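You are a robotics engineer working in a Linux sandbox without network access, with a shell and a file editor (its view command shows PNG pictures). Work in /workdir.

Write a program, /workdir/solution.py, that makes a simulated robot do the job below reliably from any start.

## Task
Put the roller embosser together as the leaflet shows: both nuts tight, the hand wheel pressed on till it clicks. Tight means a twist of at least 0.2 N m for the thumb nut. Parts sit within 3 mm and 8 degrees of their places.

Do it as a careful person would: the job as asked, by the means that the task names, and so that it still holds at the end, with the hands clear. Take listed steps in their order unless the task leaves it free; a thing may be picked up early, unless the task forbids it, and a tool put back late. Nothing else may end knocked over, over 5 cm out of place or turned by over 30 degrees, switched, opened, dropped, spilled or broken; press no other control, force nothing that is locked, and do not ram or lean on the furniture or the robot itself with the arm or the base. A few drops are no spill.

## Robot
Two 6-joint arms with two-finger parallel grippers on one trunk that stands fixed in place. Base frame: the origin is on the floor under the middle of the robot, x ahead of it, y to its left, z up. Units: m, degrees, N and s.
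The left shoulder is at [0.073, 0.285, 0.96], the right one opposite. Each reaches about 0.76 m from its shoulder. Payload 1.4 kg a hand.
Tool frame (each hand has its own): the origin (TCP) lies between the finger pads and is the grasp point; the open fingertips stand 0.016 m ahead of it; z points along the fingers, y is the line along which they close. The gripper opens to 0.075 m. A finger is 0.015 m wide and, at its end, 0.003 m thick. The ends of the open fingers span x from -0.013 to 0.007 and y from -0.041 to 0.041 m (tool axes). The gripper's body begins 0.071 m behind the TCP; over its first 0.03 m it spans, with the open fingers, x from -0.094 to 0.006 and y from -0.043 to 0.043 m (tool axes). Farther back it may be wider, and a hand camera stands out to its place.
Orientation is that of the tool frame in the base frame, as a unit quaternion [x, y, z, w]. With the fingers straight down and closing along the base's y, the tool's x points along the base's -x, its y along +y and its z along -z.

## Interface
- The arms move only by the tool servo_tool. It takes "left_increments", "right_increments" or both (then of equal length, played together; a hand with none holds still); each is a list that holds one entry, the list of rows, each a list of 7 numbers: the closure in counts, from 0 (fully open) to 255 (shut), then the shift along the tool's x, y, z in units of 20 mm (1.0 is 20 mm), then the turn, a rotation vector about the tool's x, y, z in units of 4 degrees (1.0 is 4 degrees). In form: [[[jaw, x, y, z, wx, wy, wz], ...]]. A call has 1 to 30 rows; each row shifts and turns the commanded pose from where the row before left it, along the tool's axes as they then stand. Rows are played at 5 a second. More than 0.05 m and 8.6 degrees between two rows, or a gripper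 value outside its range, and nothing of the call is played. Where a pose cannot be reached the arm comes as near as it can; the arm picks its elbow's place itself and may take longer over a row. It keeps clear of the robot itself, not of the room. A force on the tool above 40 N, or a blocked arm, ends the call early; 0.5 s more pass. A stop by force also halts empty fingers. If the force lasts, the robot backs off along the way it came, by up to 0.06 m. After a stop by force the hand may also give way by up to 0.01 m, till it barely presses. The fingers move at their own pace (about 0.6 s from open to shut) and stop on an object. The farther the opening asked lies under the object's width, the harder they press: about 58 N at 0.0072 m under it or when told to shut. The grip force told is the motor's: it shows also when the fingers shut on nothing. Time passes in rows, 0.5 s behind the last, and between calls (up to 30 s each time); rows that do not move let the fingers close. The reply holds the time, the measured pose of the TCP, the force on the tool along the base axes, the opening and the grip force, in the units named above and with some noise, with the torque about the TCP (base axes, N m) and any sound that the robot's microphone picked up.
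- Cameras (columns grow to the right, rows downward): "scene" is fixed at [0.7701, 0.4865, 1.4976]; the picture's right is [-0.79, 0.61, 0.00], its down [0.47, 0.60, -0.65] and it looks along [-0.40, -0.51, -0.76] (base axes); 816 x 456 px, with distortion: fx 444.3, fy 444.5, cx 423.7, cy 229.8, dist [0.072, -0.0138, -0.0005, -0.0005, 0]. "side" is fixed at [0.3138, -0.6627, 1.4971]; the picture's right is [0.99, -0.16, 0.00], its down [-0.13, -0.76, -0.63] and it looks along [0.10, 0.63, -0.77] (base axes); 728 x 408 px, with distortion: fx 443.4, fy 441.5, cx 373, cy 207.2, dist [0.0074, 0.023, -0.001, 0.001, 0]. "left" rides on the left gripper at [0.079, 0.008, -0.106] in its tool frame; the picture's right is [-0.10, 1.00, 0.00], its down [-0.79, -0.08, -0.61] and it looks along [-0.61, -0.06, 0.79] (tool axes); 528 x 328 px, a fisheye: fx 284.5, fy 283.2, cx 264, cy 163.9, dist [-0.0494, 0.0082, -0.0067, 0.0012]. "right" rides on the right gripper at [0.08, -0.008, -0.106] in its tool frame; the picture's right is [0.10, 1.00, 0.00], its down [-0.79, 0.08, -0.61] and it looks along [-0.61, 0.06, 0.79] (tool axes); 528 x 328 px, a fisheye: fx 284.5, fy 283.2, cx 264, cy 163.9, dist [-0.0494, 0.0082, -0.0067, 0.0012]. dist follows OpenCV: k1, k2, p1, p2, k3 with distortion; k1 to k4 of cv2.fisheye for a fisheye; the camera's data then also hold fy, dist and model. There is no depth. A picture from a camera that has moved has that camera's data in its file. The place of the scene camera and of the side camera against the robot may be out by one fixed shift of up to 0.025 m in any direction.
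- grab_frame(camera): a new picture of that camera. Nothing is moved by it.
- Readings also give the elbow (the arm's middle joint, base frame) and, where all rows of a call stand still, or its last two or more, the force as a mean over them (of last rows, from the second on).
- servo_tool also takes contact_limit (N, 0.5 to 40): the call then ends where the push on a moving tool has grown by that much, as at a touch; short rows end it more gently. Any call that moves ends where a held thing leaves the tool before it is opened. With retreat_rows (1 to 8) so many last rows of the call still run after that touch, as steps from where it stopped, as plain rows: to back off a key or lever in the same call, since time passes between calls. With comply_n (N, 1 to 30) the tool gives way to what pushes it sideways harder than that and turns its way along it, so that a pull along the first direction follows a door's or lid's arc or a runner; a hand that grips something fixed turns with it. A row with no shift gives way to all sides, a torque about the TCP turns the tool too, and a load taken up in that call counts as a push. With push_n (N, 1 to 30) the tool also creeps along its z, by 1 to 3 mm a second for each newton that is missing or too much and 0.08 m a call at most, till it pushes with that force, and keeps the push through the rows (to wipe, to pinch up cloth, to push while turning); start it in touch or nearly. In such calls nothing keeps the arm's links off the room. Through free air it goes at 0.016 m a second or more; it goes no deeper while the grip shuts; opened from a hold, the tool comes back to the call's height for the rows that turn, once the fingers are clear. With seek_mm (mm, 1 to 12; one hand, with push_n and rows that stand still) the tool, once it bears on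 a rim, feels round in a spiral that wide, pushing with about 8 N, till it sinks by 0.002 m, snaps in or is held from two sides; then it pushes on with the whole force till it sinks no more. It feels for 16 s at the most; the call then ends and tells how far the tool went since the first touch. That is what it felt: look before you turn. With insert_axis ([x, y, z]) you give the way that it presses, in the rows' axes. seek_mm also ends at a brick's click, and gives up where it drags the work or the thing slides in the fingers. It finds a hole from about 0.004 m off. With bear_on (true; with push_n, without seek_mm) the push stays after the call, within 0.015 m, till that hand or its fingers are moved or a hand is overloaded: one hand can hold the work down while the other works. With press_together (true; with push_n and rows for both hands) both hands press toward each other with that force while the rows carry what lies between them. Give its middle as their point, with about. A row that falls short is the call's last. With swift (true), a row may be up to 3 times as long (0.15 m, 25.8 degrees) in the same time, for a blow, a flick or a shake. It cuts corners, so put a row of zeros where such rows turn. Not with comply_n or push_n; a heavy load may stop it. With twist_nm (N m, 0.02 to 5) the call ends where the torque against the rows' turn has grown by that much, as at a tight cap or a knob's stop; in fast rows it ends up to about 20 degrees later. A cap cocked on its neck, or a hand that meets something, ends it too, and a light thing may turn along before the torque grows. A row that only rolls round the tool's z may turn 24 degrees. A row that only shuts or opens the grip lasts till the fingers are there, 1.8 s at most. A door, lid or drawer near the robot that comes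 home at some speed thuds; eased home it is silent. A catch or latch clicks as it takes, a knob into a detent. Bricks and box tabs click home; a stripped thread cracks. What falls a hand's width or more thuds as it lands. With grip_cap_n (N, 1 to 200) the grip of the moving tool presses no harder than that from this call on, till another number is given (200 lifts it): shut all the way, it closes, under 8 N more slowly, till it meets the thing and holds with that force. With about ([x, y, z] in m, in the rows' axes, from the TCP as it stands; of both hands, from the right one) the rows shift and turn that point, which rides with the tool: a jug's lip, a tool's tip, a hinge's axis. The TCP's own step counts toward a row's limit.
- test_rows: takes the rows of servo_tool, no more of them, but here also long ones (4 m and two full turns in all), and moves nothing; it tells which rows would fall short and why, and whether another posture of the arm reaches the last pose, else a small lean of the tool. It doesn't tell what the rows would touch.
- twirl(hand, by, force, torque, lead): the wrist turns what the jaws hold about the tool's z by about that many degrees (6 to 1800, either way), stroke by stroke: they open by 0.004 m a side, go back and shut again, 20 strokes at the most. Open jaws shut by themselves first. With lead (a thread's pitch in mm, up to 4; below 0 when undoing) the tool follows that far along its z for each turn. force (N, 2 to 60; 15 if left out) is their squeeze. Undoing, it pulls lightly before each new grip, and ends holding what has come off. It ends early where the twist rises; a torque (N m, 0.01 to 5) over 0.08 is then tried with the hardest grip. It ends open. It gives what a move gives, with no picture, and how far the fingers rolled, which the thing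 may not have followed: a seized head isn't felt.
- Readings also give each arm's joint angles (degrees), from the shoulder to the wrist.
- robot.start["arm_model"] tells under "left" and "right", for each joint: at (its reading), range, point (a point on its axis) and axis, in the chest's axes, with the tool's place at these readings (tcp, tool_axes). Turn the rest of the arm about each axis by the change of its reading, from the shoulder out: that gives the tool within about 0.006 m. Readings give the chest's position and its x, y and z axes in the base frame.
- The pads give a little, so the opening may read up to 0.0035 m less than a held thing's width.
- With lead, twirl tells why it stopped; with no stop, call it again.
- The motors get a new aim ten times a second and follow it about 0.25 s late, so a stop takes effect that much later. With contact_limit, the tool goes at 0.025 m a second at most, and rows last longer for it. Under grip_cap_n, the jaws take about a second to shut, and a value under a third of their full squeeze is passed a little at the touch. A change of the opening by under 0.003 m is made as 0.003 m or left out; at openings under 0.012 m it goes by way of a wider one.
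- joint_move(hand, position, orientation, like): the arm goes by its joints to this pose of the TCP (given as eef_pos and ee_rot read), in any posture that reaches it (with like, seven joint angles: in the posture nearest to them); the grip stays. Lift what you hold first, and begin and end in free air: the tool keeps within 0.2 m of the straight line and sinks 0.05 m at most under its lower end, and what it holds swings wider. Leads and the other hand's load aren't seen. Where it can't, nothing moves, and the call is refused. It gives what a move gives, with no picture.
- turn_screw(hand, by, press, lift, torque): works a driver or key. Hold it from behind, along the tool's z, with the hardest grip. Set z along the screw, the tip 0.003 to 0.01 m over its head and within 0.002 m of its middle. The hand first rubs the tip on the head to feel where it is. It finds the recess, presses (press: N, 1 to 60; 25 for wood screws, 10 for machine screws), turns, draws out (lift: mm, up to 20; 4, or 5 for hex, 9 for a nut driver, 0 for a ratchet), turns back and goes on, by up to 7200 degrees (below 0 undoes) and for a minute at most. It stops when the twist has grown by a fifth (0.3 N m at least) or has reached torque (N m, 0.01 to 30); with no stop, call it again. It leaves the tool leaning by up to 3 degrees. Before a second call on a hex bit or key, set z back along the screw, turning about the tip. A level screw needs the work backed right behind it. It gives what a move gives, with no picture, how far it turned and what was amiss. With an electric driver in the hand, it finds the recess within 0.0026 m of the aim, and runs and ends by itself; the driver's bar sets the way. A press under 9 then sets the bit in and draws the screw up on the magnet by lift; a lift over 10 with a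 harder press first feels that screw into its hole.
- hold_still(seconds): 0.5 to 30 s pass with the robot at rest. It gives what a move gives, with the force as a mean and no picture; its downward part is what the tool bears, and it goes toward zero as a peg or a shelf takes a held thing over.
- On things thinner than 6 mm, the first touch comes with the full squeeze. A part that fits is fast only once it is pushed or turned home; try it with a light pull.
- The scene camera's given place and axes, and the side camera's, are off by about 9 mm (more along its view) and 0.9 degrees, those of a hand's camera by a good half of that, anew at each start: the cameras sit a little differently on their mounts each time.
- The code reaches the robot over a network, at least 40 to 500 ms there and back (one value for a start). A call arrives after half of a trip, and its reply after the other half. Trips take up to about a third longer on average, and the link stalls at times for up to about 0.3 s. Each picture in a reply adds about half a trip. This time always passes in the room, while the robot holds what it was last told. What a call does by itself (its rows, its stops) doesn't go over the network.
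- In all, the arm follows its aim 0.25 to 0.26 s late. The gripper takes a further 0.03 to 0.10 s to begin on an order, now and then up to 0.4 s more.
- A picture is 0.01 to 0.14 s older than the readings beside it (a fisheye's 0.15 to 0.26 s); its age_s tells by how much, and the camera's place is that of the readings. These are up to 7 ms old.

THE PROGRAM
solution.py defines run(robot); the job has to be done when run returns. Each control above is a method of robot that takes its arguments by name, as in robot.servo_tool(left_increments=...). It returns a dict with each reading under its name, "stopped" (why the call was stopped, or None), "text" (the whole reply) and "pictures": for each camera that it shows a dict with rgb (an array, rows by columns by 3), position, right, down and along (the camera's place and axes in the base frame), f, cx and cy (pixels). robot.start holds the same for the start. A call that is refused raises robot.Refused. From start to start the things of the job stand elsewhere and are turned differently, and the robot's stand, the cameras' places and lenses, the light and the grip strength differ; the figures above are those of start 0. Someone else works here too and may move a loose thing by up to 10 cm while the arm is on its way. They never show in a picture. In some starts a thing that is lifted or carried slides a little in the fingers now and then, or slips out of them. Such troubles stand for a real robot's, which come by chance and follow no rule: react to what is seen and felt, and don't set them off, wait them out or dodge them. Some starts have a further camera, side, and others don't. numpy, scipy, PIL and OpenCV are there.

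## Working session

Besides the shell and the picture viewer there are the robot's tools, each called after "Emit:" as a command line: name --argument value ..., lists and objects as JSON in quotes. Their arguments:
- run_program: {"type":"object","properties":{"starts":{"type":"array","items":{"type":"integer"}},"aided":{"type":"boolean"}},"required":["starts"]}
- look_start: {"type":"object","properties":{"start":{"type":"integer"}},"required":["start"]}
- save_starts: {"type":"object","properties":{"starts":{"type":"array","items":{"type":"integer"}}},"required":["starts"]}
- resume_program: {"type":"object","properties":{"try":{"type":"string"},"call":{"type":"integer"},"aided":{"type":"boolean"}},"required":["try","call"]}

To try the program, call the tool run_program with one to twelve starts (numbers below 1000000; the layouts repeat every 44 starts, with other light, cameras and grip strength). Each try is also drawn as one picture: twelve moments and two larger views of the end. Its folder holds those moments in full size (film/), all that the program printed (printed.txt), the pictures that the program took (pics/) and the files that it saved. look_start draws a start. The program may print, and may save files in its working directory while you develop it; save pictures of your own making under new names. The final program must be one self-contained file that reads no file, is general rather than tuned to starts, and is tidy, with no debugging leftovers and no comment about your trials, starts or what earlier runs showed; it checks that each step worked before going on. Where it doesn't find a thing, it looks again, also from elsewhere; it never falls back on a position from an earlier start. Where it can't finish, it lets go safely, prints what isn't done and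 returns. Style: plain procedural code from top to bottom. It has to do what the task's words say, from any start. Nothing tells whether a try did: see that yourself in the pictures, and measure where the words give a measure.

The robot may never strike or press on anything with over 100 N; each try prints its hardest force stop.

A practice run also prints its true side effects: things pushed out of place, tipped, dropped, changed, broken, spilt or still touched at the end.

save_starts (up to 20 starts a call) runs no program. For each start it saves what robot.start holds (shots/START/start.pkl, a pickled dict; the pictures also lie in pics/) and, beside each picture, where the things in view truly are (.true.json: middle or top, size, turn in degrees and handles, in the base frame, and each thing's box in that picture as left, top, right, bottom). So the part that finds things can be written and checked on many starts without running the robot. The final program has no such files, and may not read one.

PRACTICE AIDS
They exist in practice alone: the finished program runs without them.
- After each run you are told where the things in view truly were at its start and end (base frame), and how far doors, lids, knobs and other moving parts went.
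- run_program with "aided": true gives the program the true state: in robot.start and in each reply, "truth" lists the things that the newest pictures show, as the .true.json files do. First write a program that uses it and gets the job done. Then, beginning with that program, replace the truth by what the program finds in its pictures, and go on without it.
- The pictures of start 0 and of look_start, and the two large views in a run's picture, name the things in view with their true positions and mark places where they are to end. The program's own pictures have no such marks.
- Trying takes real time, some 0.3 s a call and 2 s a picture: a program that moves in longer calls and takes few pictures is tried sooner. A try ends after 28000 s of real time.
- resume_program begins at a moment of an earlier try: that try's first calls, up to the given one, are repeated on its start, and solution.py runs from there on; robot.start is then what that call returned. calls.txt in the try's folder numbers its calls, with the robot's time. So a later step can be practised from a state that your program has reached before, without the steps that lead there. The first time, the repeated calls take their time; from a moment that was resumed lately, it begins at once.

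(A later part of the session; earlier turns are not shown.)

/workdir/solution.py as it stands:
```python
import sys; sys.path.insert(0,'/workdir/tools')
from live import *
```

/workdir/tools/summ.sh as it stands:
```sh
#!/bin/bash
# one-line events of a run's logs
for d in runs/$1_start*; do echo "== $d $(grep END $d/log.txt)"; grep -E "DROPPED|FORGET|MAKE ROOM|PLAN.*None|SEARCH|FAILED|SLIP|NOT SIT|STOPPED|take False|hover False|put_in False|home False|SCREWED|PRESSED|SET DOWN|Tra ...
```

Emit:
run_program --starts '[924,934,942,989,993,998,999,1000,1002,1003,1004,1005]' --aided true

```text
start 924: the program ran to its end; ended at 2877 s after 1660 calls; force stops 0; side effects: none; picture: runs/045_start924/film.png
truly, at the start (base frame, m): embosser frame middle [0.457, -0.013, 0.805], turned -145.0 degrees; half bearing middle [0.38, -0.279, 0.756], turned 3.0 degrees; double bearing middle [0.665, -0.282, 0.76], turned 113.0 degrees; half bearing middle [0.39, -0.342, 0.756], turned -90.0 degrees; spring pad middle [0.359, -0.226, 0.755], turned -160.0 degrees; half bearing middle [0.522, -0.377, 0.756], turned -32.0 degrees; double bearing middle [0.368, -0.414, 0.755], turned -108.0 degrees; half bearing middle [0.456, -0.18, 0.756], turned -90.0 degrees; spring pad middle [0.43, -0.315, 0.755], turned 0.0 degrees; rubber roller middle [0.404, 0.24, 0.764], turned 0.0 degrees; flower roller middle [0.481, 0.25, 0.764], turned -180.0 degrees; top bridge middle [0.637, 0.224, 0.752], turned 78.0 degrees; feed plate middle [0.6, -0.27, 0.762], turned -90.0 degrees; thumb nut middle [0.472, -0.399, 0.745], turned -137.0 degrees; thumb nut middle [0.53, -0.33, 0.754], turned 90.0 degrees; hand wheel middle [0.526, -0.19, 0.773], turned -180.0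 degrees
truly, at the end (base frame, m): embosser frame middle [0.408, -0.006, 0.805], turned 121.0 degrees; half bearing middle [0.352, 0.054, 0.78], turned 121.0 degrees; double bearing middle [0.352, 0.054, 0.802], turned 122.0 degrees; half bearing middle [0.434, -0.084, 0.824], turned -59.0 degrees; spring pad middle [0.434, -0.083, 0.837], turned -59.0 degrees; half bearing middle [0.435, -0.084, 0.78], turned -59.0 degrees; double bearing middle [0.435, -0.084, 0.802], turned -58.0 degrees; half bearing middle [0.352, 0.054, 0.824], turned -59.0 degrees; spring pad middle [0.352, 0.054, 0.837], turned 121.0 degrees; rubber roller middle [0.388, -0.006, 0.786], turned -149.0 degrees; flower roller middle [0.393, -0.014, 0.817], turned 31.0 degrees; top bridge middle [0.394, -0.015, 0.847], turned -59.0 degrees; feed plate middle [0.621, -0.269, 0.761], turned -90.0 degrees; thumb nut middle [0.453, -0.072, 0.855], turned 50.0 degrees; thumb nut middle [0.334, 0.043, 0.855], turned 131.0 degrees; hand wheel middle [0.395, -0.295, 0.773], turned 89.0 degrees
Stopped: the feed plate can't be taken where it lies
Not done: feed plate, hand wheel

start 934: the program ran to its end; ended at 769 s after 457 calls; force stops 0; side effects: none; picture: runs/045_start934/film.png
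truly, at the start (base frame, m): embosser frame middle [0.474, 0.07, 0.805], turned -77.0 degrees; half bearing middle [0.527, -0.304, 0.747], turned 133.0 degrees; double bearing middle [0.399, 0.213, 0.764], turned 0.0 degrees; half bearing middle [0.432, -0.23, 0.756], turned -89.0 degrees; spring pad middle [0.413, -0.167, 0.755], turned 32.0 degrees; half bearing middle [0.566, -0.236, 0.756], turned -39.0 degrees; double bearing middle [0.642, -0.268, 0.76], turned -174.0 degrees; half bearing middle [0.496, -0.067, 0.756], turned -89.0 degrees; spring pad middle [0.497, -0.175, 0.755], turned -89.0 degrees; rubber roller middle [0.439, 0.353, 0.764], turned 1.0 degrees; flower roller middle [0.516, 0.363, 0.764], turned -179.0 degrees; top bridge middle [0.696, 0.396, 0.751], turned -178.0 degrees; feed plate middle [0.641, -0.156, 0.762], turned -89.0 degrees; thumb nut middle [0.586, -0.132, 0.754], turned -78.0 degrees; thumb nut middle [0.474, -0.308, 0.745], turned 119.0 degrees; hand wheel middle [0.566, -0.076, 0.773], turned -179.0 degrees
truly, at the end (base frame, m): embosser frame middle [0.442, 0.049, 0.805], turned 123.0 degrees; half bearing middle [0.384, 0.107, 0.78], turned 123.0 degrees; double bearing middle [0.471, -0.027, 0.802], turned 123.0 degrees; half bearing middle [0.384, 0.108, 0.824], turned -57.0 degrees; spring pad middle [0.384, 0.107, 0.837], turned 123.0 degrees; half bearing middle [0.471, -0.027, 0.78], turned -57.0 degrees; double bearing middle [0.384, 0.108, 0.802], turned -57.0 degrees; half bearing middle [0.471, -0.028, 0.824], turned -57.0 degrees; spring pad middle [0.471, -0.027, 0.837], turned -57.0 degrees; rubber roller middle [0.423, 0.048, 0.786], turned -147.0 degrees; flower roller middle [0.428, 0.04,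 0.817], turned 33.0 degrees; top bridge middle [0.427, 0.039, 0.847], turned 123.0 degrees; feed plate middle [0.641, -0.156, 0.762], turned -89.0 degrees; thumb nut middle [0.586, -0.132, 0.754], turned -78.0 degrees; thumb nut middle [0.489, -0.016, 0.856], turned 22.0 degrees; hand wheel middle [0.566, -0.076, 0.773], turned -179.0 degrees
Stopped: a thumb nut did not get tight
Not done: thumb nut, thumb nut, feed plate, hand wheel

start 942: the program ran to its end; ended at 991 s after 588 calls; force stops 0; side effects: none; picture: runs/045_start942/film.png
truly, at the start (base frame, m): embosser frame middle [0.354, 0.09, 0.805], turned -79.0 degrees; half bearing middle [0.348, -0.264, 0.754], turned 130.0 degrees; double bearing middle [0.286, 0.217, 0.764], turned -90.0 degrees; half bearing middle [0.306, -0.223, 0.756], turned -88.0 degrees; spring pad middle [0.393, -0.235, 0.755], turned -157.0 degrees; half bearing middle [0.304, -0.169, 0.756], turned -88.0 degrees; double bearing middle [0.498, -0.307, 0.755], turned 65.0 degrees; half bearing middle [0.366, -0.058, 0.756], turned -88.0 degrees; spring pad middle [0.374, -0.182, 0.755], turned -99.0 degrees; rubber roller middle [0.297, 0.36, 0.764], turned 2.0 degrees; flower roller middle [0.373, 0.373, 0.764], turned -178.0 degrees; top bridge middle [0.464, 0.419, 0.758], turned 83.0 degrees; feed plate middle [0.513, -0.142, 0.762], turned -88.0 degrees; thumb nut middle [0.39, -0.136, 0.754], turned -55.0 degrees; thumb nut middle [0.45, -0.152, 0.754], turned -39.0 degrees; hand wheel middle [0.436, -0.065, 0.773], turned -178.0 degrees
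truly, at the end (base frame, m): embosser frame middle [0.416, 0.109, 0.805], turned 122.0 degrees; half bearing middle [0.444, 0.031, 0.78], turned 122.0 degrees; double bearing middle [0.358, 0.167, 0.802], turned -58.0 degrees; half bearing middle [0.358, 0.167, 0.824], turned 122.0 degrees; spring pad middle [0.359, 0.167, 0.837], turned -57.0 degrees; half bearing middle [0.358, 0.167, 0.78], turned -58.0 degrees; double bearing middle [0.444, 0.031, 0.802], turned 122.0 degrees; half bearing middle [0.444, 0.031, 0.824], turned -58.0 degrees; spring pad middle [0.444, 0.032, 0.837], turned -59.0 degrees; rubber roller middle [0.397, 0.106, 0.786], turned -148.0 degrees; flower roller middle [0.401, 0.1, 0.817], turned 33.0 degrees; top bridge middle [0.401, 0.1, 0.847], turned -58.0 degrees; feed plate middle [0.444, 0.127, 0.802], turned -57.0 degrees; thumb nut middle [0.462, 0.043, 0.855], turned -134.0 degrees; thumb nut middle [0.341, 0.156, 0.855], turned -78.0 degrees; hand wheel middle [0.346, 0.186, 0.786], turned -148.0 degrees

start 989: the program ran to its end; ended at 984 s after 618 calls; force stops 0; side effects: none; picture: runs/045_start989/film.png
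truly, at the start (base frame, m): embosser frame middle [0.325, 0.061, 0.805], turned -99.0 degrees; half bearing middle [0.228, -0.195, 0.756], turned -75.0 degrees; double bearing middle [0.486, 0.042, 0.764], turned 155.0 degrees; half bearing middle [0.24, -0.242, 0.756], turned -90.0 degrees; spring pad middle [0.308, -0.261, 0.755], turned 96.0 degrees; half bearing middle [0.277, -0.186, 0.756], turned -127.0 degrees; double bearing middle [0.337, -0.211, 0.764], turned 92.0 degrees; half bearing middle [0.306, -0.08, 0.756], turned -90.0 degrees; spring pad middle [0.21, -0.313, 0.746], turned -52.0 degrees; rubber roller middle [0.254, 0.341, 0.764], turned 0.0 degrees; flower roller middle [0.331, 0.35, 0.764], turned -180.0 degrees; top bridge middle [0.476, 0.428, 0.752], turned -99.0 degrees; feed plate middle [0.45, -0.17, 0.762], turned -90.0 degrees; thumb nut middle [0.338, -0.134, 0.754], turned -21.0 degrees; thumb nut middle [0.407, -0.285, 0.752], turned -58.0 degrees; hand wheel middle [0.376, -0.09, 0.773], turned -180.0 degrees
truly, at the end (base frame, m): embosser frame middle [0.403, 0.087, 0.805], turned 115.0 degrees; half bearing middle [0.353, 0.153, 0.78], turned -64.0 degrees; double bearing middle [0.422, 0.007, 0.802], turned -65.0 degrees; half bearing middle [0.352, 0.152, 0.824], turned -65.0 degrees; spring pad middle [0.422, 0.007, 0.837], turned 115.0 degrees; half bearing middle [0.422, 0.007, 0.78], turned -65.0 degrees; double bearing middle [0.353, 0.153, 0.802], turned 115.0 degrees; half bearing middle [0.421, 0.007, 0.824], turned -65.0 degrees; spring pad middle [0.353, 0.152, 0.837], turned -65.0 degrees; rubber roller middle [0.384, 0.087, 0.786], turned -154.0 degrees; flower roller middle [0.386, 0.081, 0.817],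 turned 25.0 degrees; top bridge middle [0.387, 0.08, 0.847], turned 116.0 degrees; feed plate middle [0.434, 0.102, 0.802], turned -65.0 degrees; thumb nut middle [0.44, 0.017, 0.855], turned -109.0 degrees; thumb nut middle [0.334, 0.143, 0.855], turned 13.0 degrees; hand wheel middle [0.343, 0.173, 0.786], turned -154.0 degrees

start 993: the program ran to its end; ended at 835 s after 502 calls; force stops 0; side effects: none; picture: runs/045_start993/film.png
truly, at the start (base frame, m): embosser frame middle [0.397, -0.057, 0.805], turned -2.0 degrees; half bearing middle [0.399, -0.364, 0.756], turned -18.0 degrees; double bearing middle [0.204, -0.067, 0.764], turned -62.0 degrees; half bearing middle [0.24, -0.342, 0.756], turned -90.0 degrees; spring pad middle [0.339, -0.227, 0.755], turned 167.0 degrees; half bearing middle [0.388, -0.412, 0.747], turned 174.0 degrees; double bearing middle [0.206, -0.411, 0.755], turned -148.0 degrees; half bearing middle [0.306, -0.18, 0.756], turned -90.0 degrees; spring pad middle [0.445, -0.405, 0.746], turned 53.0 degrees; rubber roller middle [0.254, 0.24, 0.764], turned 0.0 degrees; flower roller middle [0.331, 0.25, 0.764], turned 180.0 degrees; top bridge middle [0.438, 0.291, 0.758], turned 71.0 degrees; feed plate middle [0.45, -0.27, 0.762], turned -90.0 degrees; thumb nut middle [0.351, -0.343, 0.754], turned -163.0 degrees; thumb nut middle [0.299, -0.353, 0.754], turned -140.0 degrees; hand wheel middle [0.376, -0.19, 0.773], turned 180.0 degrees
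truly, at the end (base frame, m): embosser frame middle [0.403, 0.002, 0.805], turned 112.0 degrees; half bearing middle [0.357, 0.071, 0.78], turned -69.0 degrees; double bearing middle [0.417, -0.079, 0.802], turned 112.0 degrees; half bearing middle [0.357, 0.071, 0.824], turned 112.0 degrees; spring pad middle [0.358, 0.07, 0.837], turned 112.0 degrees; half bearing middle [0.417, -0.079, 0.78], turned -68.0 degrees; double bearing middle [0.357, 0.071, 0.802], turned -68.0 degrees; half bearing middle [0.417, -0.079, 0.824], turned -68.0 degrees; spring pad middle [0.417, -0.079, 0.837], turned 112.0 degrees; rubber roller middle [0.384, 0.003, 0.786], turned -158.0 degrees; flower roller middle [0.387, -0.004, 0.817], turned 22.0 degrees; top bridge middle [0.387, -0.004, 0.847], turned -69.0 degrees; feed plate middle [0.436, 0.015, 0.802], turned -68.0 degrees; thumb nut middle [0.338, 0.063, 0.855], turned -134.0 degrees; thumb nut middle [0.436, -0.071, 0.855], turned -112.0 degrees; hand wheel middle [0.349, 0.091, 0.786], turned 22.0 degrees

start 998: the program ran to its end; ended at 805 s after 502 calls; force stops 0; side effects: none; picture: runs/045_start998/film.png
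truly, at the start (base frame, m): embosser frame middle [0.385, 0.066, 0.805], turned -120.0 degrees; half bearing middle [0.347, -0.189, 0.756], turned -7.0 degrees; double bearing middle [0.587, -0.002, 0.764], turned -47.0 degrees; half bearing middle [0.339, -0.277, 0.756], turned -89.0 degrees; spring pad middle [0.466, -0.353, 0.746], turned -1.0 degrees; half bearing middle [0.328, -0.326, 0.753], turned 13.0 degrees; double bearing middle [0.367, -0.344, 0.755], turned -21.0 degrees; half bearing middle [0.403, -0.114, 0.756], turned -89.0 degrees; spring pad middle [0.411, -0.203, 0.755], turned 5.0 degrees; rubber roller middle [0.347, 0.305, 0.764], turned 1.0 degrees; flower roller middle [0.423, 0.316, 0.764], turned -179.0 degrees; top bridge middle [0.55, 0.29, 0.757], turned 48.0 degrees; feed plate middle [0.548, -0.203, 0.762], turned -89.0 degrees; thumb nut middle [0.526, -0.31, 0.754], turned 140.0 degrees; thumb nut middle [0.483, -0.247, 0.754], turned 27.0 degrees; hand wheel middle [0.473, -0.124, 0.773], turned -179.0 degrees
truly, at the end (base frame, m): embosser frame middle [0.411, 0.045, 0.805], turned 122.0 degrees; half bearing middle [0.439, -0.032, 0.78], turned -58.0 degrees; double bearing middle [0.353, 0.104, 0.802], turned -58.0 degrees; half bearing middle [0.439, -0.032, 0.824], turned -58.0 degrees; spring pad middle [0.354, 0.103, 0.837], turned 122.0 degrees; half bearing middle [0.353, 0.104, 0.78], turned 122.0 degrees; double bearing middle [0.439, -0.032, 0.802], turned -58.0 degrees; half bearing middle [0.354, 0.104, 0.824], turned -59.0 degrees; spring pad middle [0.439, -0.032, 0.837], turned -58.0 degrees; rubber roller middle [0.392, 0.043, 0.786], turned -148.0 degrees; flower roller middle [0.396, 0.037, 0.817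], turned 32.0 degrees; top bridge middle [0.396, 0.036, 0.847], turned -58.0 degrees; feed plate middle [0.44, 0.064, 0.802], turned -58.0 degrees; thumb nut middle [0.457, -0.021, 0.855], turned 59.0 degrees; thumb nut middle [0.336, 0.092, 0.855], turned 63.0 degrees; hand wheel middle [0.341, 0.123, 0.786], turned -147.0 degrees

start 999: the program ran to its end; ended at 882 s after 578 calls; force stops 0; side effects: none; picture: runs/045_start999/film.png
truly, at the start (base frame, m): embosser frame middle [0.585, 0.082, 0.805], turned 165.0 degrees; half bearing middle [0.471, -0.273, 0.756], turned 16.0 degrees; double bearing middle [0.424, 0.085, 0.764], turned -7.0 degrees; half bearing middle [0.424, -0.316, 0.756], turned -90.0 degrees; spring pad middle [0.425, -0.228, 0.755], turned -33.0 degrees; half bearing middle [0.419, -0.4, 0.747], turned 168.0 degrees; double bearing middle [0.566, -0.397, 0.755], turned -109.0 degrees; half bearing middle [0.492, -0.155, 0.756], turned -90.0 degrees; spring pad middle [0.646, -0.396, 0.746], turned 122.0 degrees; rubber roller middle [0.444, 0.266, 0.764], turned 0.0 degrees; flower roller middle [0.52, 0.275, 0.764], turned 180.0 degrees; top bridge middle [0.649, 0.309, 0.752], turned 16.0 degrees; feed plate middle [0.635, -0.246, 0.762], turned -90.0 degrees; thumb nut middle [0.549, -0.264, 0.754], turned 179.0 degrees; thumb nut middle [0.502, -0.322, 0.754], turned -88.0 degrees; hand wheel middle [0.561, -0.165, 0.773], turned 180.0 degrees
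truly, at the end (base frame, m): embosser frame middle [0.445, 0.018, 0.805], turned 124.0 degrees; half bearing middle [0.475, -0.059, 0.78], turned 124.0 degrees; double bearing middle [0.385, 0.074, 0.802], turned 123.0 degrees; half bearing middle [0.475, -0.059, 0.824], turned -56.0 degrees; spring pad middle [0.475, -0.059, 0.837], turned -56.0 degrees; half bearing middle [0.385, 0.075, 0.78], turned -56.0 degrees; double bearing middle [0.475, -0.059, 0.802], turned -56.0 degrees; half bearing middle [0.385, 0.074, 0.824], turned -57.0 degrees; spring pad middle [0.385, 0.074, 0.837], turned -57.0 degrees; rubber roller middle [0.426, 0.015, 0.786], turned -146.0 degrees; flower roller middle [0.43, 0.009, 0.817], turned 34.0 degrees; top bridge middle [0.43, 0.007, 0.847], turned -56.0 degrees; feed plate middle [0.474, 0.036, 0.802], turned -56.0 degrees; thumb nut middle [0.368, 0.062, 0.855], turned -140.0 degrees; thumb nut middle [0.492, -0.047, 0.855], turned 28.0 degrees; hand wheel middle [0.373, 0.093, 0.786], turned 34.0 degrees

start 1000: the program ran to its end; ended at 1128 s after 654 calls; force stops 0; side effects: none; picture: runs/045_start1000/film.png
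truly, at the start (base frame, m): embosser frame middle [0.352, 0.16, 0.805], turned -90.0 degrees; half bearing middle [0.219, -0.142, 0.756], turned -126.0 degrees; double bearing middle [0.314, 0.01, 0.764], turned -115.0 degrees; half bearing middle [0.24, -0.192, 0.756], turned -90.0 degrees; spring pad middle [0.354, -0.165, 0.755], turned -3.0 degrees; half bearing middle [0.239, -0.226, 0.756], turned 92.0 degrees; double bearing middle [0.369, -0.257, 0.755], turned -115.0 degrees; half bearing middle [0.306, -0.03, 0.756], turned -90.0 degrees; spring pad middle [0.43, -0.217, 0.755], turned 112.0 degrees; rubber roller middle [0.254, 0.391, 0.764], turned 0.0 degrees; flower roller middle [0.331, 0.4, 0.764], turned -180.0 degrees; top bridge middle [0.451, 0.424, 0.752], turned 49.0 degrees; feed plate middle [0.45, -0.12, 0.762], turned -90.0 degrees; thumb nut middle [0.287, -0.082, 0.754], turned -113.0 degrees; thumb nut middle [0.3, -0.26, 0.745], turned -12.0 degrees; hand wheel middle [0.376, -0.04, 0.773], turned -180.0 degrees
truly, at the end (base frame, m): embosser frame middle [0.395, 0.148, 0.805], turned 122.0 degrees; half bearing middle [0.423, 0.071, 0.78], turned 122.0 degrees; double bearing middle [0.423, 0.071, 0.802], turned -58.0 degrees; half bearing middle [0.338, 0.206, 0.78], turned 123.0 degrees; spring pad middle [0.337, 0.207, 0.837], turned 123.0 degrees; half bearing middle [0.337, 0.207, 0.824], turned 123.0 degrees; double bearing middle [0.337, 0.207, 0.802], turned -58.0 degrees; half bearing middle [0.424, 0.071, 0.824], turned -58.0 degrees; spring pad middle [0.423, 0.071, 0.837], turned 122.0 degrees; rubber roller middle [0.376, 0.145, 0.786], turned 32.0 degrees; flower roller middle [0.381, 0.138, 0.817], turned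 -148.0 degrees; top bridge middle [0.38, 0.138, 0.847], turned -58.0 degrees; feed plate middle [0.424, 0.167, 0.802], turned 123.0 degrees; thumb nut middle [0.441, 0.083, 0.855], turned -177.0 degrees; thumb nut middle [0.32, 0.195, 0.855], turned 161.0 degrees; hand wheel middle [0.325, 0.225, 0.786], turned 32.0 degrees

start 1002: the program ran to its end; ended at 913 s after 485 calls; force stops 0; side effects: none; picture: runs/045_start1002/film.png
truly, at the start (base frame, m): embosser frame middle [0.529, -0.029, 0.805], turned 19.0 degrees; half bearing middle [0.448, -0.302, 0.756], turned 16.0 degrees; double bearing middle [0.38, -0.002, 0.764], turned 92.0 degrees; half bearing middle [0.388, -0.325, 0.756], turned -89.0 degrees; spring pad middle [0.378, -0.367, 0.754], turned -175.0 degrees; half bearing middle [0.411, -0.227, 0.756], turned 9.0 degrees; double bearing middle [0.538, -0.29, 0.764], turned -14.0 degrees; half bearing middle [0.451, -0.162, 0.756], turned -89.0 degrees; spring pad middle [0.509, -0.348, 0.755], turned -48.0 degrees; rubber roller middle [0.393, 0.258, 0.764], turned 1.0 degrees; flower roller middle [0.47, 0.269, 0.764], turned -179.0 degrees; top bridge middle [0.569, 0.27, 0.76], turned -89.0 degrees; feed plate middle [0.597, -0.249, 0.762], turned -89.0 degrees; thumb nut middle [0.491, -0.254, 0.754], turned -175.0 degrees; thumb nut middle [0.562, -0.359, 0.754], turned 134.0 degrees; hand wheel middle [0.521, -0.171, 0.773], turned -179.0 degrees
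truly, at the end (base frame, m): embosser frame middle [0.408, 0.007, 0.805], turned 121.0 degrees; half bearing middle [0.434, -0.071, 0.78], turned 121.0 degrees; double bearing middle [0.352, 0.067, 0.802], turned 120.0 degrees; half bearing middle [0.434, -0.071, 0.824], turned -59.0 degrees; spring pad middle [0.352, 0.067, 0.837], turned -60.0 degrees; half bearing middle [0.352, 0.067, 0.78], turned -59.0 degrees; double bearing middle [0.434, -0.071, 0.802], turned -59.0 degrees; half bearing middle [0.352, 0.067, 0.824], turned -60.0 degrees; spring pad middle [0.434, -0.071, 0.837], turned -59.0 degrees; rubber roller middle [0.389, 0.005, 0.786], turned -149.0 degrees; flower roller middle [0.392, -0.001, 0.817], turned 31.0 degrees; top bridge middle [0.393, -0.002, 0.847], turned -59.0 degrees; feed plate middle [0.438, 0.024, 0.802], turned -59.0 degrees; thumb nut middle [0.452, -0.06, 0.855], turned 132.0 degrees; thumb nut middle [0.334, 0.056, 0.855], turned -173.0 degrees; hand wheel middle [0.341, 0.086, 0.786], turned -149.0 degrees

start 1003: the program ran to its end; ended at 875 s after 536 calls; force stops 0; side effects: none; picture: runs/045_start1003/film.png
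truly, at the start (base frame, m): embosser frame middle [0.459, 0.081, 0.805], turned -20.0 degrees; half bearing middle [0.514, -0.325, 0.753], turned -30.0 degrees; double bearing middle [0.586, -0.107, 0.764], turned 86.0 degrees; half bearing middle [0.393, -0.276, 0.756], turned -90.0 degrees; spring pad middle [0.388, -0.19, 0.755], turned 166.0 degrees; half bearing middle [0.449, -0.271, 0.756], turned 121.0 degrees; double bearing middle [0.613, -0.303, 0.764], turned 160.0 degrees; half bearing middle [0.459, -0.114, 0.756], turned -90.0 degrees; spring pad middle [0.394, -0.328, 0.75], turned 147.0 degrees; rubber roller middle [0.409, 0.306, 0.764], turned 0.0 degrees; flower roller middle [0.486, 0.316, 0.764], turned 180.0 degrees; top bridge middle [0.647, 0.204, 0.752], turned -87.0 degrees; feed plate middle [0.603, -0.205, 0.762], turned -90.0 degrees; thumb nut middle [0.564, -0.336, 0.745], turned 7.0 degrees; thumb nut middle [0.487, -0.216, 0.754], turned 90.0 degrees; hand wheel middle [0.529, -0.125, 0.773], turned 180.0 degrees
truly, at the end (base frame, m): embosser frame middle [0.403, 0.05, 0.805], turned 122.0 degrees; half bearing middle [0.345, 0.109, 0.78], turned -58.0 degrees; double bearing middle [0.431, -0.028, 0.802], turned 122.0 degrees; half bearing middle [0.431, -0.028, 0.824], turned -58.0 degrees; spring pad middle [0.43, -0.027, 0.837], turned 122.0 degrees; half bearing middle [0.431, -0.028, 0.78], turned 122.0 degrees; double bearing middle [0.345, 0.109, 0.802], turned 122.0 degrees; half bearing middle [0.346, 0.109, 0.824], turned -59.0 degrees; spring pad middle [0.346, 0.108, 0.837], turned -58.0 degrees; rubber roller middle [0.384, 0.047, 0.786], turned -148.0 degrees; flower roller middle [0.388, 0.041, 0.817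], turned -148.0 degrees; top bridge middle [0.389, 0.04, 0.847], turned -58.0 degrees; feed plate middle [0.432, 0.068, 0.802], turned -58.0 degrees; thumb nut middle [0.328, 0.097, 0.855], turned 108.0 degrees; thumb nut middle [0.448, -0.016, 0.855], turned 177.0 degrees; hand wheel middle [0.334, 0.128, 0.786], turned 32.0 degrees

start 1004: the program ran to its end; ended at 1003 s after 557 calls; force stops 0; side effects: none; picture: runs/045_start1004/film.png
truly, at the start (base frame, m): embosser frame middle [0.358, 0.118, 0.805], turned -10.0 degrees; half bearing middle [0.382, -0.12, 0.756], turned 103.0 degrees; double bearing middle [0.258, -0.021, 0.76], turned 103.0 degrees; half bearing middle [0.302, -0.2, 0.756], turned -91.0 degrees; spring pad middle [0.274, -0.159, 0.755], turned -107.0 degrees; half bearing middle [0.286, -0.248, 0.753], turned -17.0 degrees; double bearing middle [0.419, -0.237, 0.764], turned 123.0 degrees; half bearing middle [0.369, -0.039, 0.756], turned -91.0 degrees; spring pad middle [0.452, -0.093, 0.755], turned 111.0 degrees; rubber roller middle [0.323, 0.382, 0.764], turned -1.0 degrees; flower roller middle [0.399, 0.391, 0.764], turned 179.0 degrees; top bridge middle [0.494, 0.444, 0.759], turned 66.0 degrees; feed plate middle [0.512, -0.131, 0.762], turned -91.0 degrees; thumb nut middle [0.483, -0.246, 0.751], turned 60.0 degrees; thumb nut middle [0.442, -0.19, 0.754], turned 89.0 degrees; hand wheel middle [0.439, -0.05, 0.773], turned 179.0 degrees
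truly, at the end (base frame, m): embosser frame middle [0.407, 0.127, 0.805], turned 121.0 degrees; half bearing middle [0.434, 0.049, 0.78], turned 121.0 degrees; double bearing middle [0.351, 0.187, 0.802], turned 120.0 degrees; half bearing middle [0.351, 0.187, 0.824], turned 120.0 degrees; spring pad middle [0.352, 0.187, 0.837], turned 120.0 degrees; half bearing middle [0.351, 0.187, 0.78], turned -59.0 degrees; double bearing middle [0.434, 0.049, 0.802], turned 121.0 degrees; half bearing middle [0.434, 0.049, 0.824], turned -59.0 degrees; spring pad middle [0.434, 0.049, 0.837], turned 120.0 degrees; rubber roller middle [0.389, 0.125, 0.786], turned -149.0 degrees; flower roller middle [0.392, 0.119, 0.817], turned 31.0 degrees; top bridge middle [0.392, 0.118, 0.847], turned -60.0 degrees; feed plate middle [0.437, 0.145, 0.802], turned -59.0 degrees; thumb nut middle [0.333, 0.176, 0.855], turned 151.0 degrees; thumb nut middle [0.451, 0.06, 0.855], turned -26.0 degrees; hand wheel middle [0.34, 0.206, 0.786], turned 31.0 degrees

start 1005: the program ran to its end; ended at 1027 s after 572 calls; force stops 0; side effects: none; picture: runs/045_start1005/film.png
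truly, at the start (base frame, m): embosser frame middle [0.489, 0.073, 0.805], turned -161.0 degrees; half bearing middle [0.539, -0.147, 0.756], turned -17.0 degrees; double bearing middle [0.484, -0.372, 0.755], turned 132.0 degrees; half bearing middle [0.405, -0.225, 0.756], turned -89.0 degrees; spring pad middle [0.573, -0.3, 0.746], turned -177.0 degrees; half bearing middle [0.461, -0.137, 0.756], turned 152.0 degrees; double bearing middle [0.44, -0.314, 0.755], turned -8.0 degrees; half bearing middle [0.468, -0.062, 0.756], turned -89.0 degrees; spring pad middle [0.462, -0.246, 0.755], turned -28.0 degrees; rubber roller middle [0.408, 0.358, 0.764], turned 1.0 degrees; flower roller middle [0.484, 0.369, 0.764], turned -179.0 degrees; top bridge middle [0.61, 0.36, 0.757], turned 60.0 degrees; feed plate middle [0.614, -0.149, 0.762], turned -89.0 degrees; thumb nut middle [0.618, -0.293, 0.745], turned 31.0 degrees; thumb nut middle [0.523, -0.197, 0.754], turned -132.0 degrees; hand wheel middle [0.538, -0.07, 0.773], turned -179.0 degrees
truly, at the end (base frame, m): embosser frame middle [0.412, 0.057, 0.805], turned 124.0 degrees; half bearing middle [0.352, 0.114, 0.78], turned -57.0 degrees; double bearing middle [0.442, -0.02, 0.802], turned 124.0 degrees; half bearing middle [0.353, 0.114, 0.824], turned -58.0 degrees; spring pad middle [0.353, 0.114, 0.837], turned -57.0 degrees; half bearing middle [0.442, -0.02, 0.78], turned 124.0 degrees; double bearing middle [0.353, 0.114, 0.802], turned -58.0 degrees; half bearing middle [0.442, -0.019, 0.824], turned -56.0 degrees; spring pad middle [0.441, -0.019, 0.837], turned -56.0 degrees; rubber roller middle [0.393, 0.054, 0.787], turned -146.0 degrees; flower roller middle [0.397, 0.048, 0.817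], turned -146.0 degrees; top bridge middle [0.397, 0.047, 0.847], turned -56.0 degrees; feed plate middle [0.441, 0.076, 0.802], turned -56.0 degrees; thumb nut middle [0.335, 0.102, 0.855], turned 91.0 degrees; thumb nut middle [0.459, -0.008, 0.855], turned 154.0 degrees; hand wheel middle [0.34, 0.133, 0.787], turned 34.0 degrees
```

```bash
cd /workdir; cp scratch/solution_045.py solution.py; tools/summ.sh 045 170 2>&1 | head -120
```

```text
== runs/045_start1000 [654] END t=1128 cpu 170
[48] SET DOWN
[88] SET DOWN
[104] SET DOWN
[109] NOTE the left forearm leant on something, up to 7 N
[110] NOTE the left forearm leant on something, up to 6 N
[111] NOTE the left forearm leant on something, up to 5 N
[252] hover False 0.37 [14.13 -7.5  -1.25 12.94  0.32 -2.  ] match 0.78 beyond [-1.09 -0.91 -0.52 -0.06  0.1   0.06]
[252] FORGET half [ 255.42 -231.43  745.82]
[252] SEARCH half [ 0.26 -0.23  0.75] t=433
[256] SEARCHED half 0 t=437 [(array([201., -56., 751.]), 156)] true []
[259] PLAN half t=445 cpu 12.5 None
[259] FORGET half [200.09 -56.   746.96]
[259] SEARCH half [ 0.2  -0.06  0.75] t=445
[322] SEARCHED half 0 t=566 [(array([201., -56., 750.]), 159)] true [(array([200., -56., 753.]), 155)]
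[355] DOES NOT SIT
[500] SCREWED True 6.1 t=856
[575] SCREWED True 6.0 t=1012
[586] SET DOWN
[651] NOTE heard: snap
[653] PRESSED True t=1122
== runs/045_start1002 [485] END t=913 cpu 58
[31] SET DOWN
[361] SCREWED True 6.0 t=655
[424] SCREWED True 6.0 t=803
[482] NOTE heard: snap
[484] PRESSED True t=907
== runs/045_start1003 [536] END t=875 cpu 59
[260] hover False 0.20 [-15.64   9.39  -4.23 -31.18  -8.58 -58.86] match 0.97 beyond [-0.15 -0.38  0.24 -0.02  0.05  0.08]
[260] FORGET pad [ 378.36 -318.69  744.07]
[260] SEARCH pad [ 0.38 -0.32  0.75] t=382
[264] SEARCHED pad 0 t=389 [(array([ 391., -406.,  744.]), 0)] true [(array([ 392., -406.,  746.]), 0)]
[296] SET DOWN
[393] SCREWED True 6.0 t=616
[473] SCREWED True 6.0 t=775
[533] NOTE heard: snap
[535] PRESSED True t=869
== runs/045_start1004 [557] END t=1003 cpu 65
[164] DOES NOT SIT
[261] DOES NOT SIT
[405] SCREWED True 6.0 t=704
[470] SCREWED True 6.0 t=855
[482] SET DOWN
[491] hover False 0.13 [ 8.99  4.75  0.9  -2.29 -1.3  -0.75] match 0.63 beyond [ 0.44  0.89 -0.7   0.2   0.04 -0.06]
[491] FORGET feed [ 314.49 -106.65  755.58]
[491] SEARCH feed [ 0.31 -0.11  0.75] t=888
[496] SEARCHED feed 0 t=898 [(array([ 389., -146.,  756.]), 0)] true [(array([ 388., -148.,  754.]), 0)]
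[554] NOTE heard: snap
[556] PRESSED True t=997
== runs/045_start1005 [572] END t=1027 cpu 65
[33] SET DOWN
[247] DOES NOT SIT
[271] hover False 0.49 [ -9.89 -10.27   5.18 -53.85 -33.45 -54.88] match 0.76 beyond [-0.1  -0.39  0.55 -0.01 -0.05  0.02]
[271] FORGET pad [ 453.03 -256.08  758.52]
[271] SEARCH pad [ 0.45 -0.26  0.75] t=447
[275] SEARCHED pad 0 t=453 [(array([ 468., -191.,  753.]), 0)] true [(array([ 573., -300.,  746.]), 0), (array([ 467., -191.,  755.]), 0)]
[427] SCREWED True 6.2 t=740
[493] SCREWED True 6.1 t=892
[503] SET DOWN
[569] NOTE heard: snap
[571] PRESSED True t=1021
== runs/045_start924 [1660] END t=2877 cpu 453
[65] hover False 0.17 [ -13.53    6.6     0.07 -179.95   -4.78    0.  ] match 0.75 beyond [ 2.77 -0.17  2.39 -0.   -0.44  0.08]
[65] FORGET half [ 364.99 -276.72  753.91]
[65] SEARCH half [ 0.36 -0.28  0.75] t=132
[69] SEARCHED half 0 t=140 [(array([ 475., -262.,  754.]), 0)] true [(array([ 477., -257.,  756.]), 0), (array([ 390., -342.,  756.]), 180), (array([ 456., -180.,  756.])
[164]   home False [  2.79 -10.14  53.27]
[215]   home False [  4.51 -12.02  53.33]
[360] take False w 49.7 False
[362] hover False 0.13 [ 1.9  -2.98  0.11 -0.26 -2.27 -3.  ] match 0.96 beyond [-0.33 -0.77 -0.37 -0.07 -0.05 -0.03]
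[362] FORGET bridge [639.84 215.87 751.45]
[362] SEARCH bridge [0.64 0.22 0.75] t=590
[366] FORGET feed [ 598.03 -275.31  760.8 ]
[366] SEARCHED bridge 0 t=597 [(array([ 625., -291.,  753.]), 4)] true [(array([664., 213., 751.]), 6)]
[374] take False w 52.7 False
[385] SET DOWN
[468] SCREWED True 6.0 t=814
[476] STOPPED servo_tool stopped in row 2 (right hand): the held thing left the tool; the commanded pose is now the measured one
[476] SLIP lag [0. 0. 0. 0. 0. 0.] F [-0.5, 0.1, -0.7] T [-0.02, -0.01, 0.01] w 0.0 stopped in row 2 (right hand): the held thing left the tool; the commanded pose is now
[478] FORGET nut [ 528.73 -334.02  777.53]
[478] SEARCH nut [ 0.53 -0.33  0.75] t=831
[482] SEARCHED nut 0 t=835 [(array([ 525., -335.,  752.]), 0)] true [(array([ 526., -330.,  754.]), 0)]
[546] SCREWED True 6.1 t=982
[551] hover False 0.19 [-6.66  0.6   1.58  0.56  1.94  0.03] match 0.60 beyond [ 1.01  0.52  2.05  0.45 -0.25 -0.12]
[551] FORGET feed [ 618.18 -290.22  754.49]
[551] SEARCH feed [ 0.62 -0.29  0.75] t=992
[625] SEARCHED feed 0 t=1116 [(array([ 619., -273.,  754.]), 0)] true [(array([ 621., -269.,  761.]), 18)]
[625] PLAN feed t=1116 cpu 2.0 None
[625] FORGET feed [ 618.69 -272.89  754.45]
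[625] SEARCH feed [ 0.62 -0.27  0.75] t=1116
[697] SEARCHED feed 0 t=1242 [(array([ 619., -274.,  754.]), 0)] true [(array([ 621., -269.,  761.]), 18)]
[699] hover False 0.21 [ 9.8   1.72  2.22  0.97  3.55 -0.99] match 0.72 beyond [-6.59 -1.59 -6.41 -0.51  0.88 -0.28]
[699] FORGET feed [ 629.11 -271.86  755.73]
[699] SEARCH feed [ 0.63 -0.27  0.75] t=1246
[801] SEARCHED feed 1 t=1420 [(array([349.,  47., 853.]), 0)] true [(array([ 621., -269.,  761.]), 18)]
[801] SEARCH feed None t=1420
[883] SEARCHED feed 0 t=1559 [(array([ 620., -275.,  753.]), 0)] true [(array([ 621., -269.,  761.]), 18)]
[883] PLAN feed t=1559 cpu 1.8 None
[883] FORGET feed [ 619.65 -274.65  753.39]
[883] SEARCH feed [ 0.62 -0.27  0.75] t=1559
[921] SEARCHED feed 0 t=1625 [(array([ 620., -273.,  754.]), 0)] true [(array([ 621., -269.,  761.]), 18)]
[921] PLAN feed t=1625 cpu 1.7 None
[921] MAKE ROOM
[930] SET DOWN
[937] PLAN feed t=1652 cpu 2.0 None
[937] FORGET feed [ 619.94 -273.21  753.56]
[937] SEARCH feed [ 0.62 -0.27  0.75] t=1652
[1009] SEARCHED feed 0 t=1774 [(array([ 621., -274.,  753.]), 0)] true [(array([ 621., -269.,  761.]), 18)]
[1011] hover False 0.26 [ 0.81 -0.96  0.81  0.    0.    1.35] match 0.77 beyond [-5.47 -2.59 -6.31 -0.69  1.3  -0.07]
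[1011] FORGET feed [ 621.8  -274.64  754.11]
[1011] SEARCH feed [ 0.62 -0.27  0.75] t=1778
[1083] SEARCHED feed 0 t=1896 [(array([ 621., -273.,  754.]), 0)] true [(array([ 621., -269.,  761.]), 18)]
[1083] PLAN feed t=1896 cpu 2.1 None
[1083] FORGET feed [ 620.89 -273.32  753.85]
[1083] SEARCH feed [ 0.62 -0.27  0.75] t=1896
[1155] SEARCHED feed 0 t=2022 [(array([ 621., -274.,  753.]), 0)] true [(array([ 621., -269.,  761.]), 18)]
[1157] hover False 0.17 [11.21  1.97  4.06 -0.    0.    2.17] match 0.50 beyond [ 2.21  1.02  1.93  0.53 -0.31 -0.06]
[1157] FORGET feed [ 632.62 -271.71  757.16]
[1157] SEARCH feed [ 0.63 -0.27  0.75] t=2026
[1195] SEARCHED feed 0 t=2089 [(array([ 627., -273.,  756.]), 4)] true [(array([ 621., -269.,  761.]), 18)]
```

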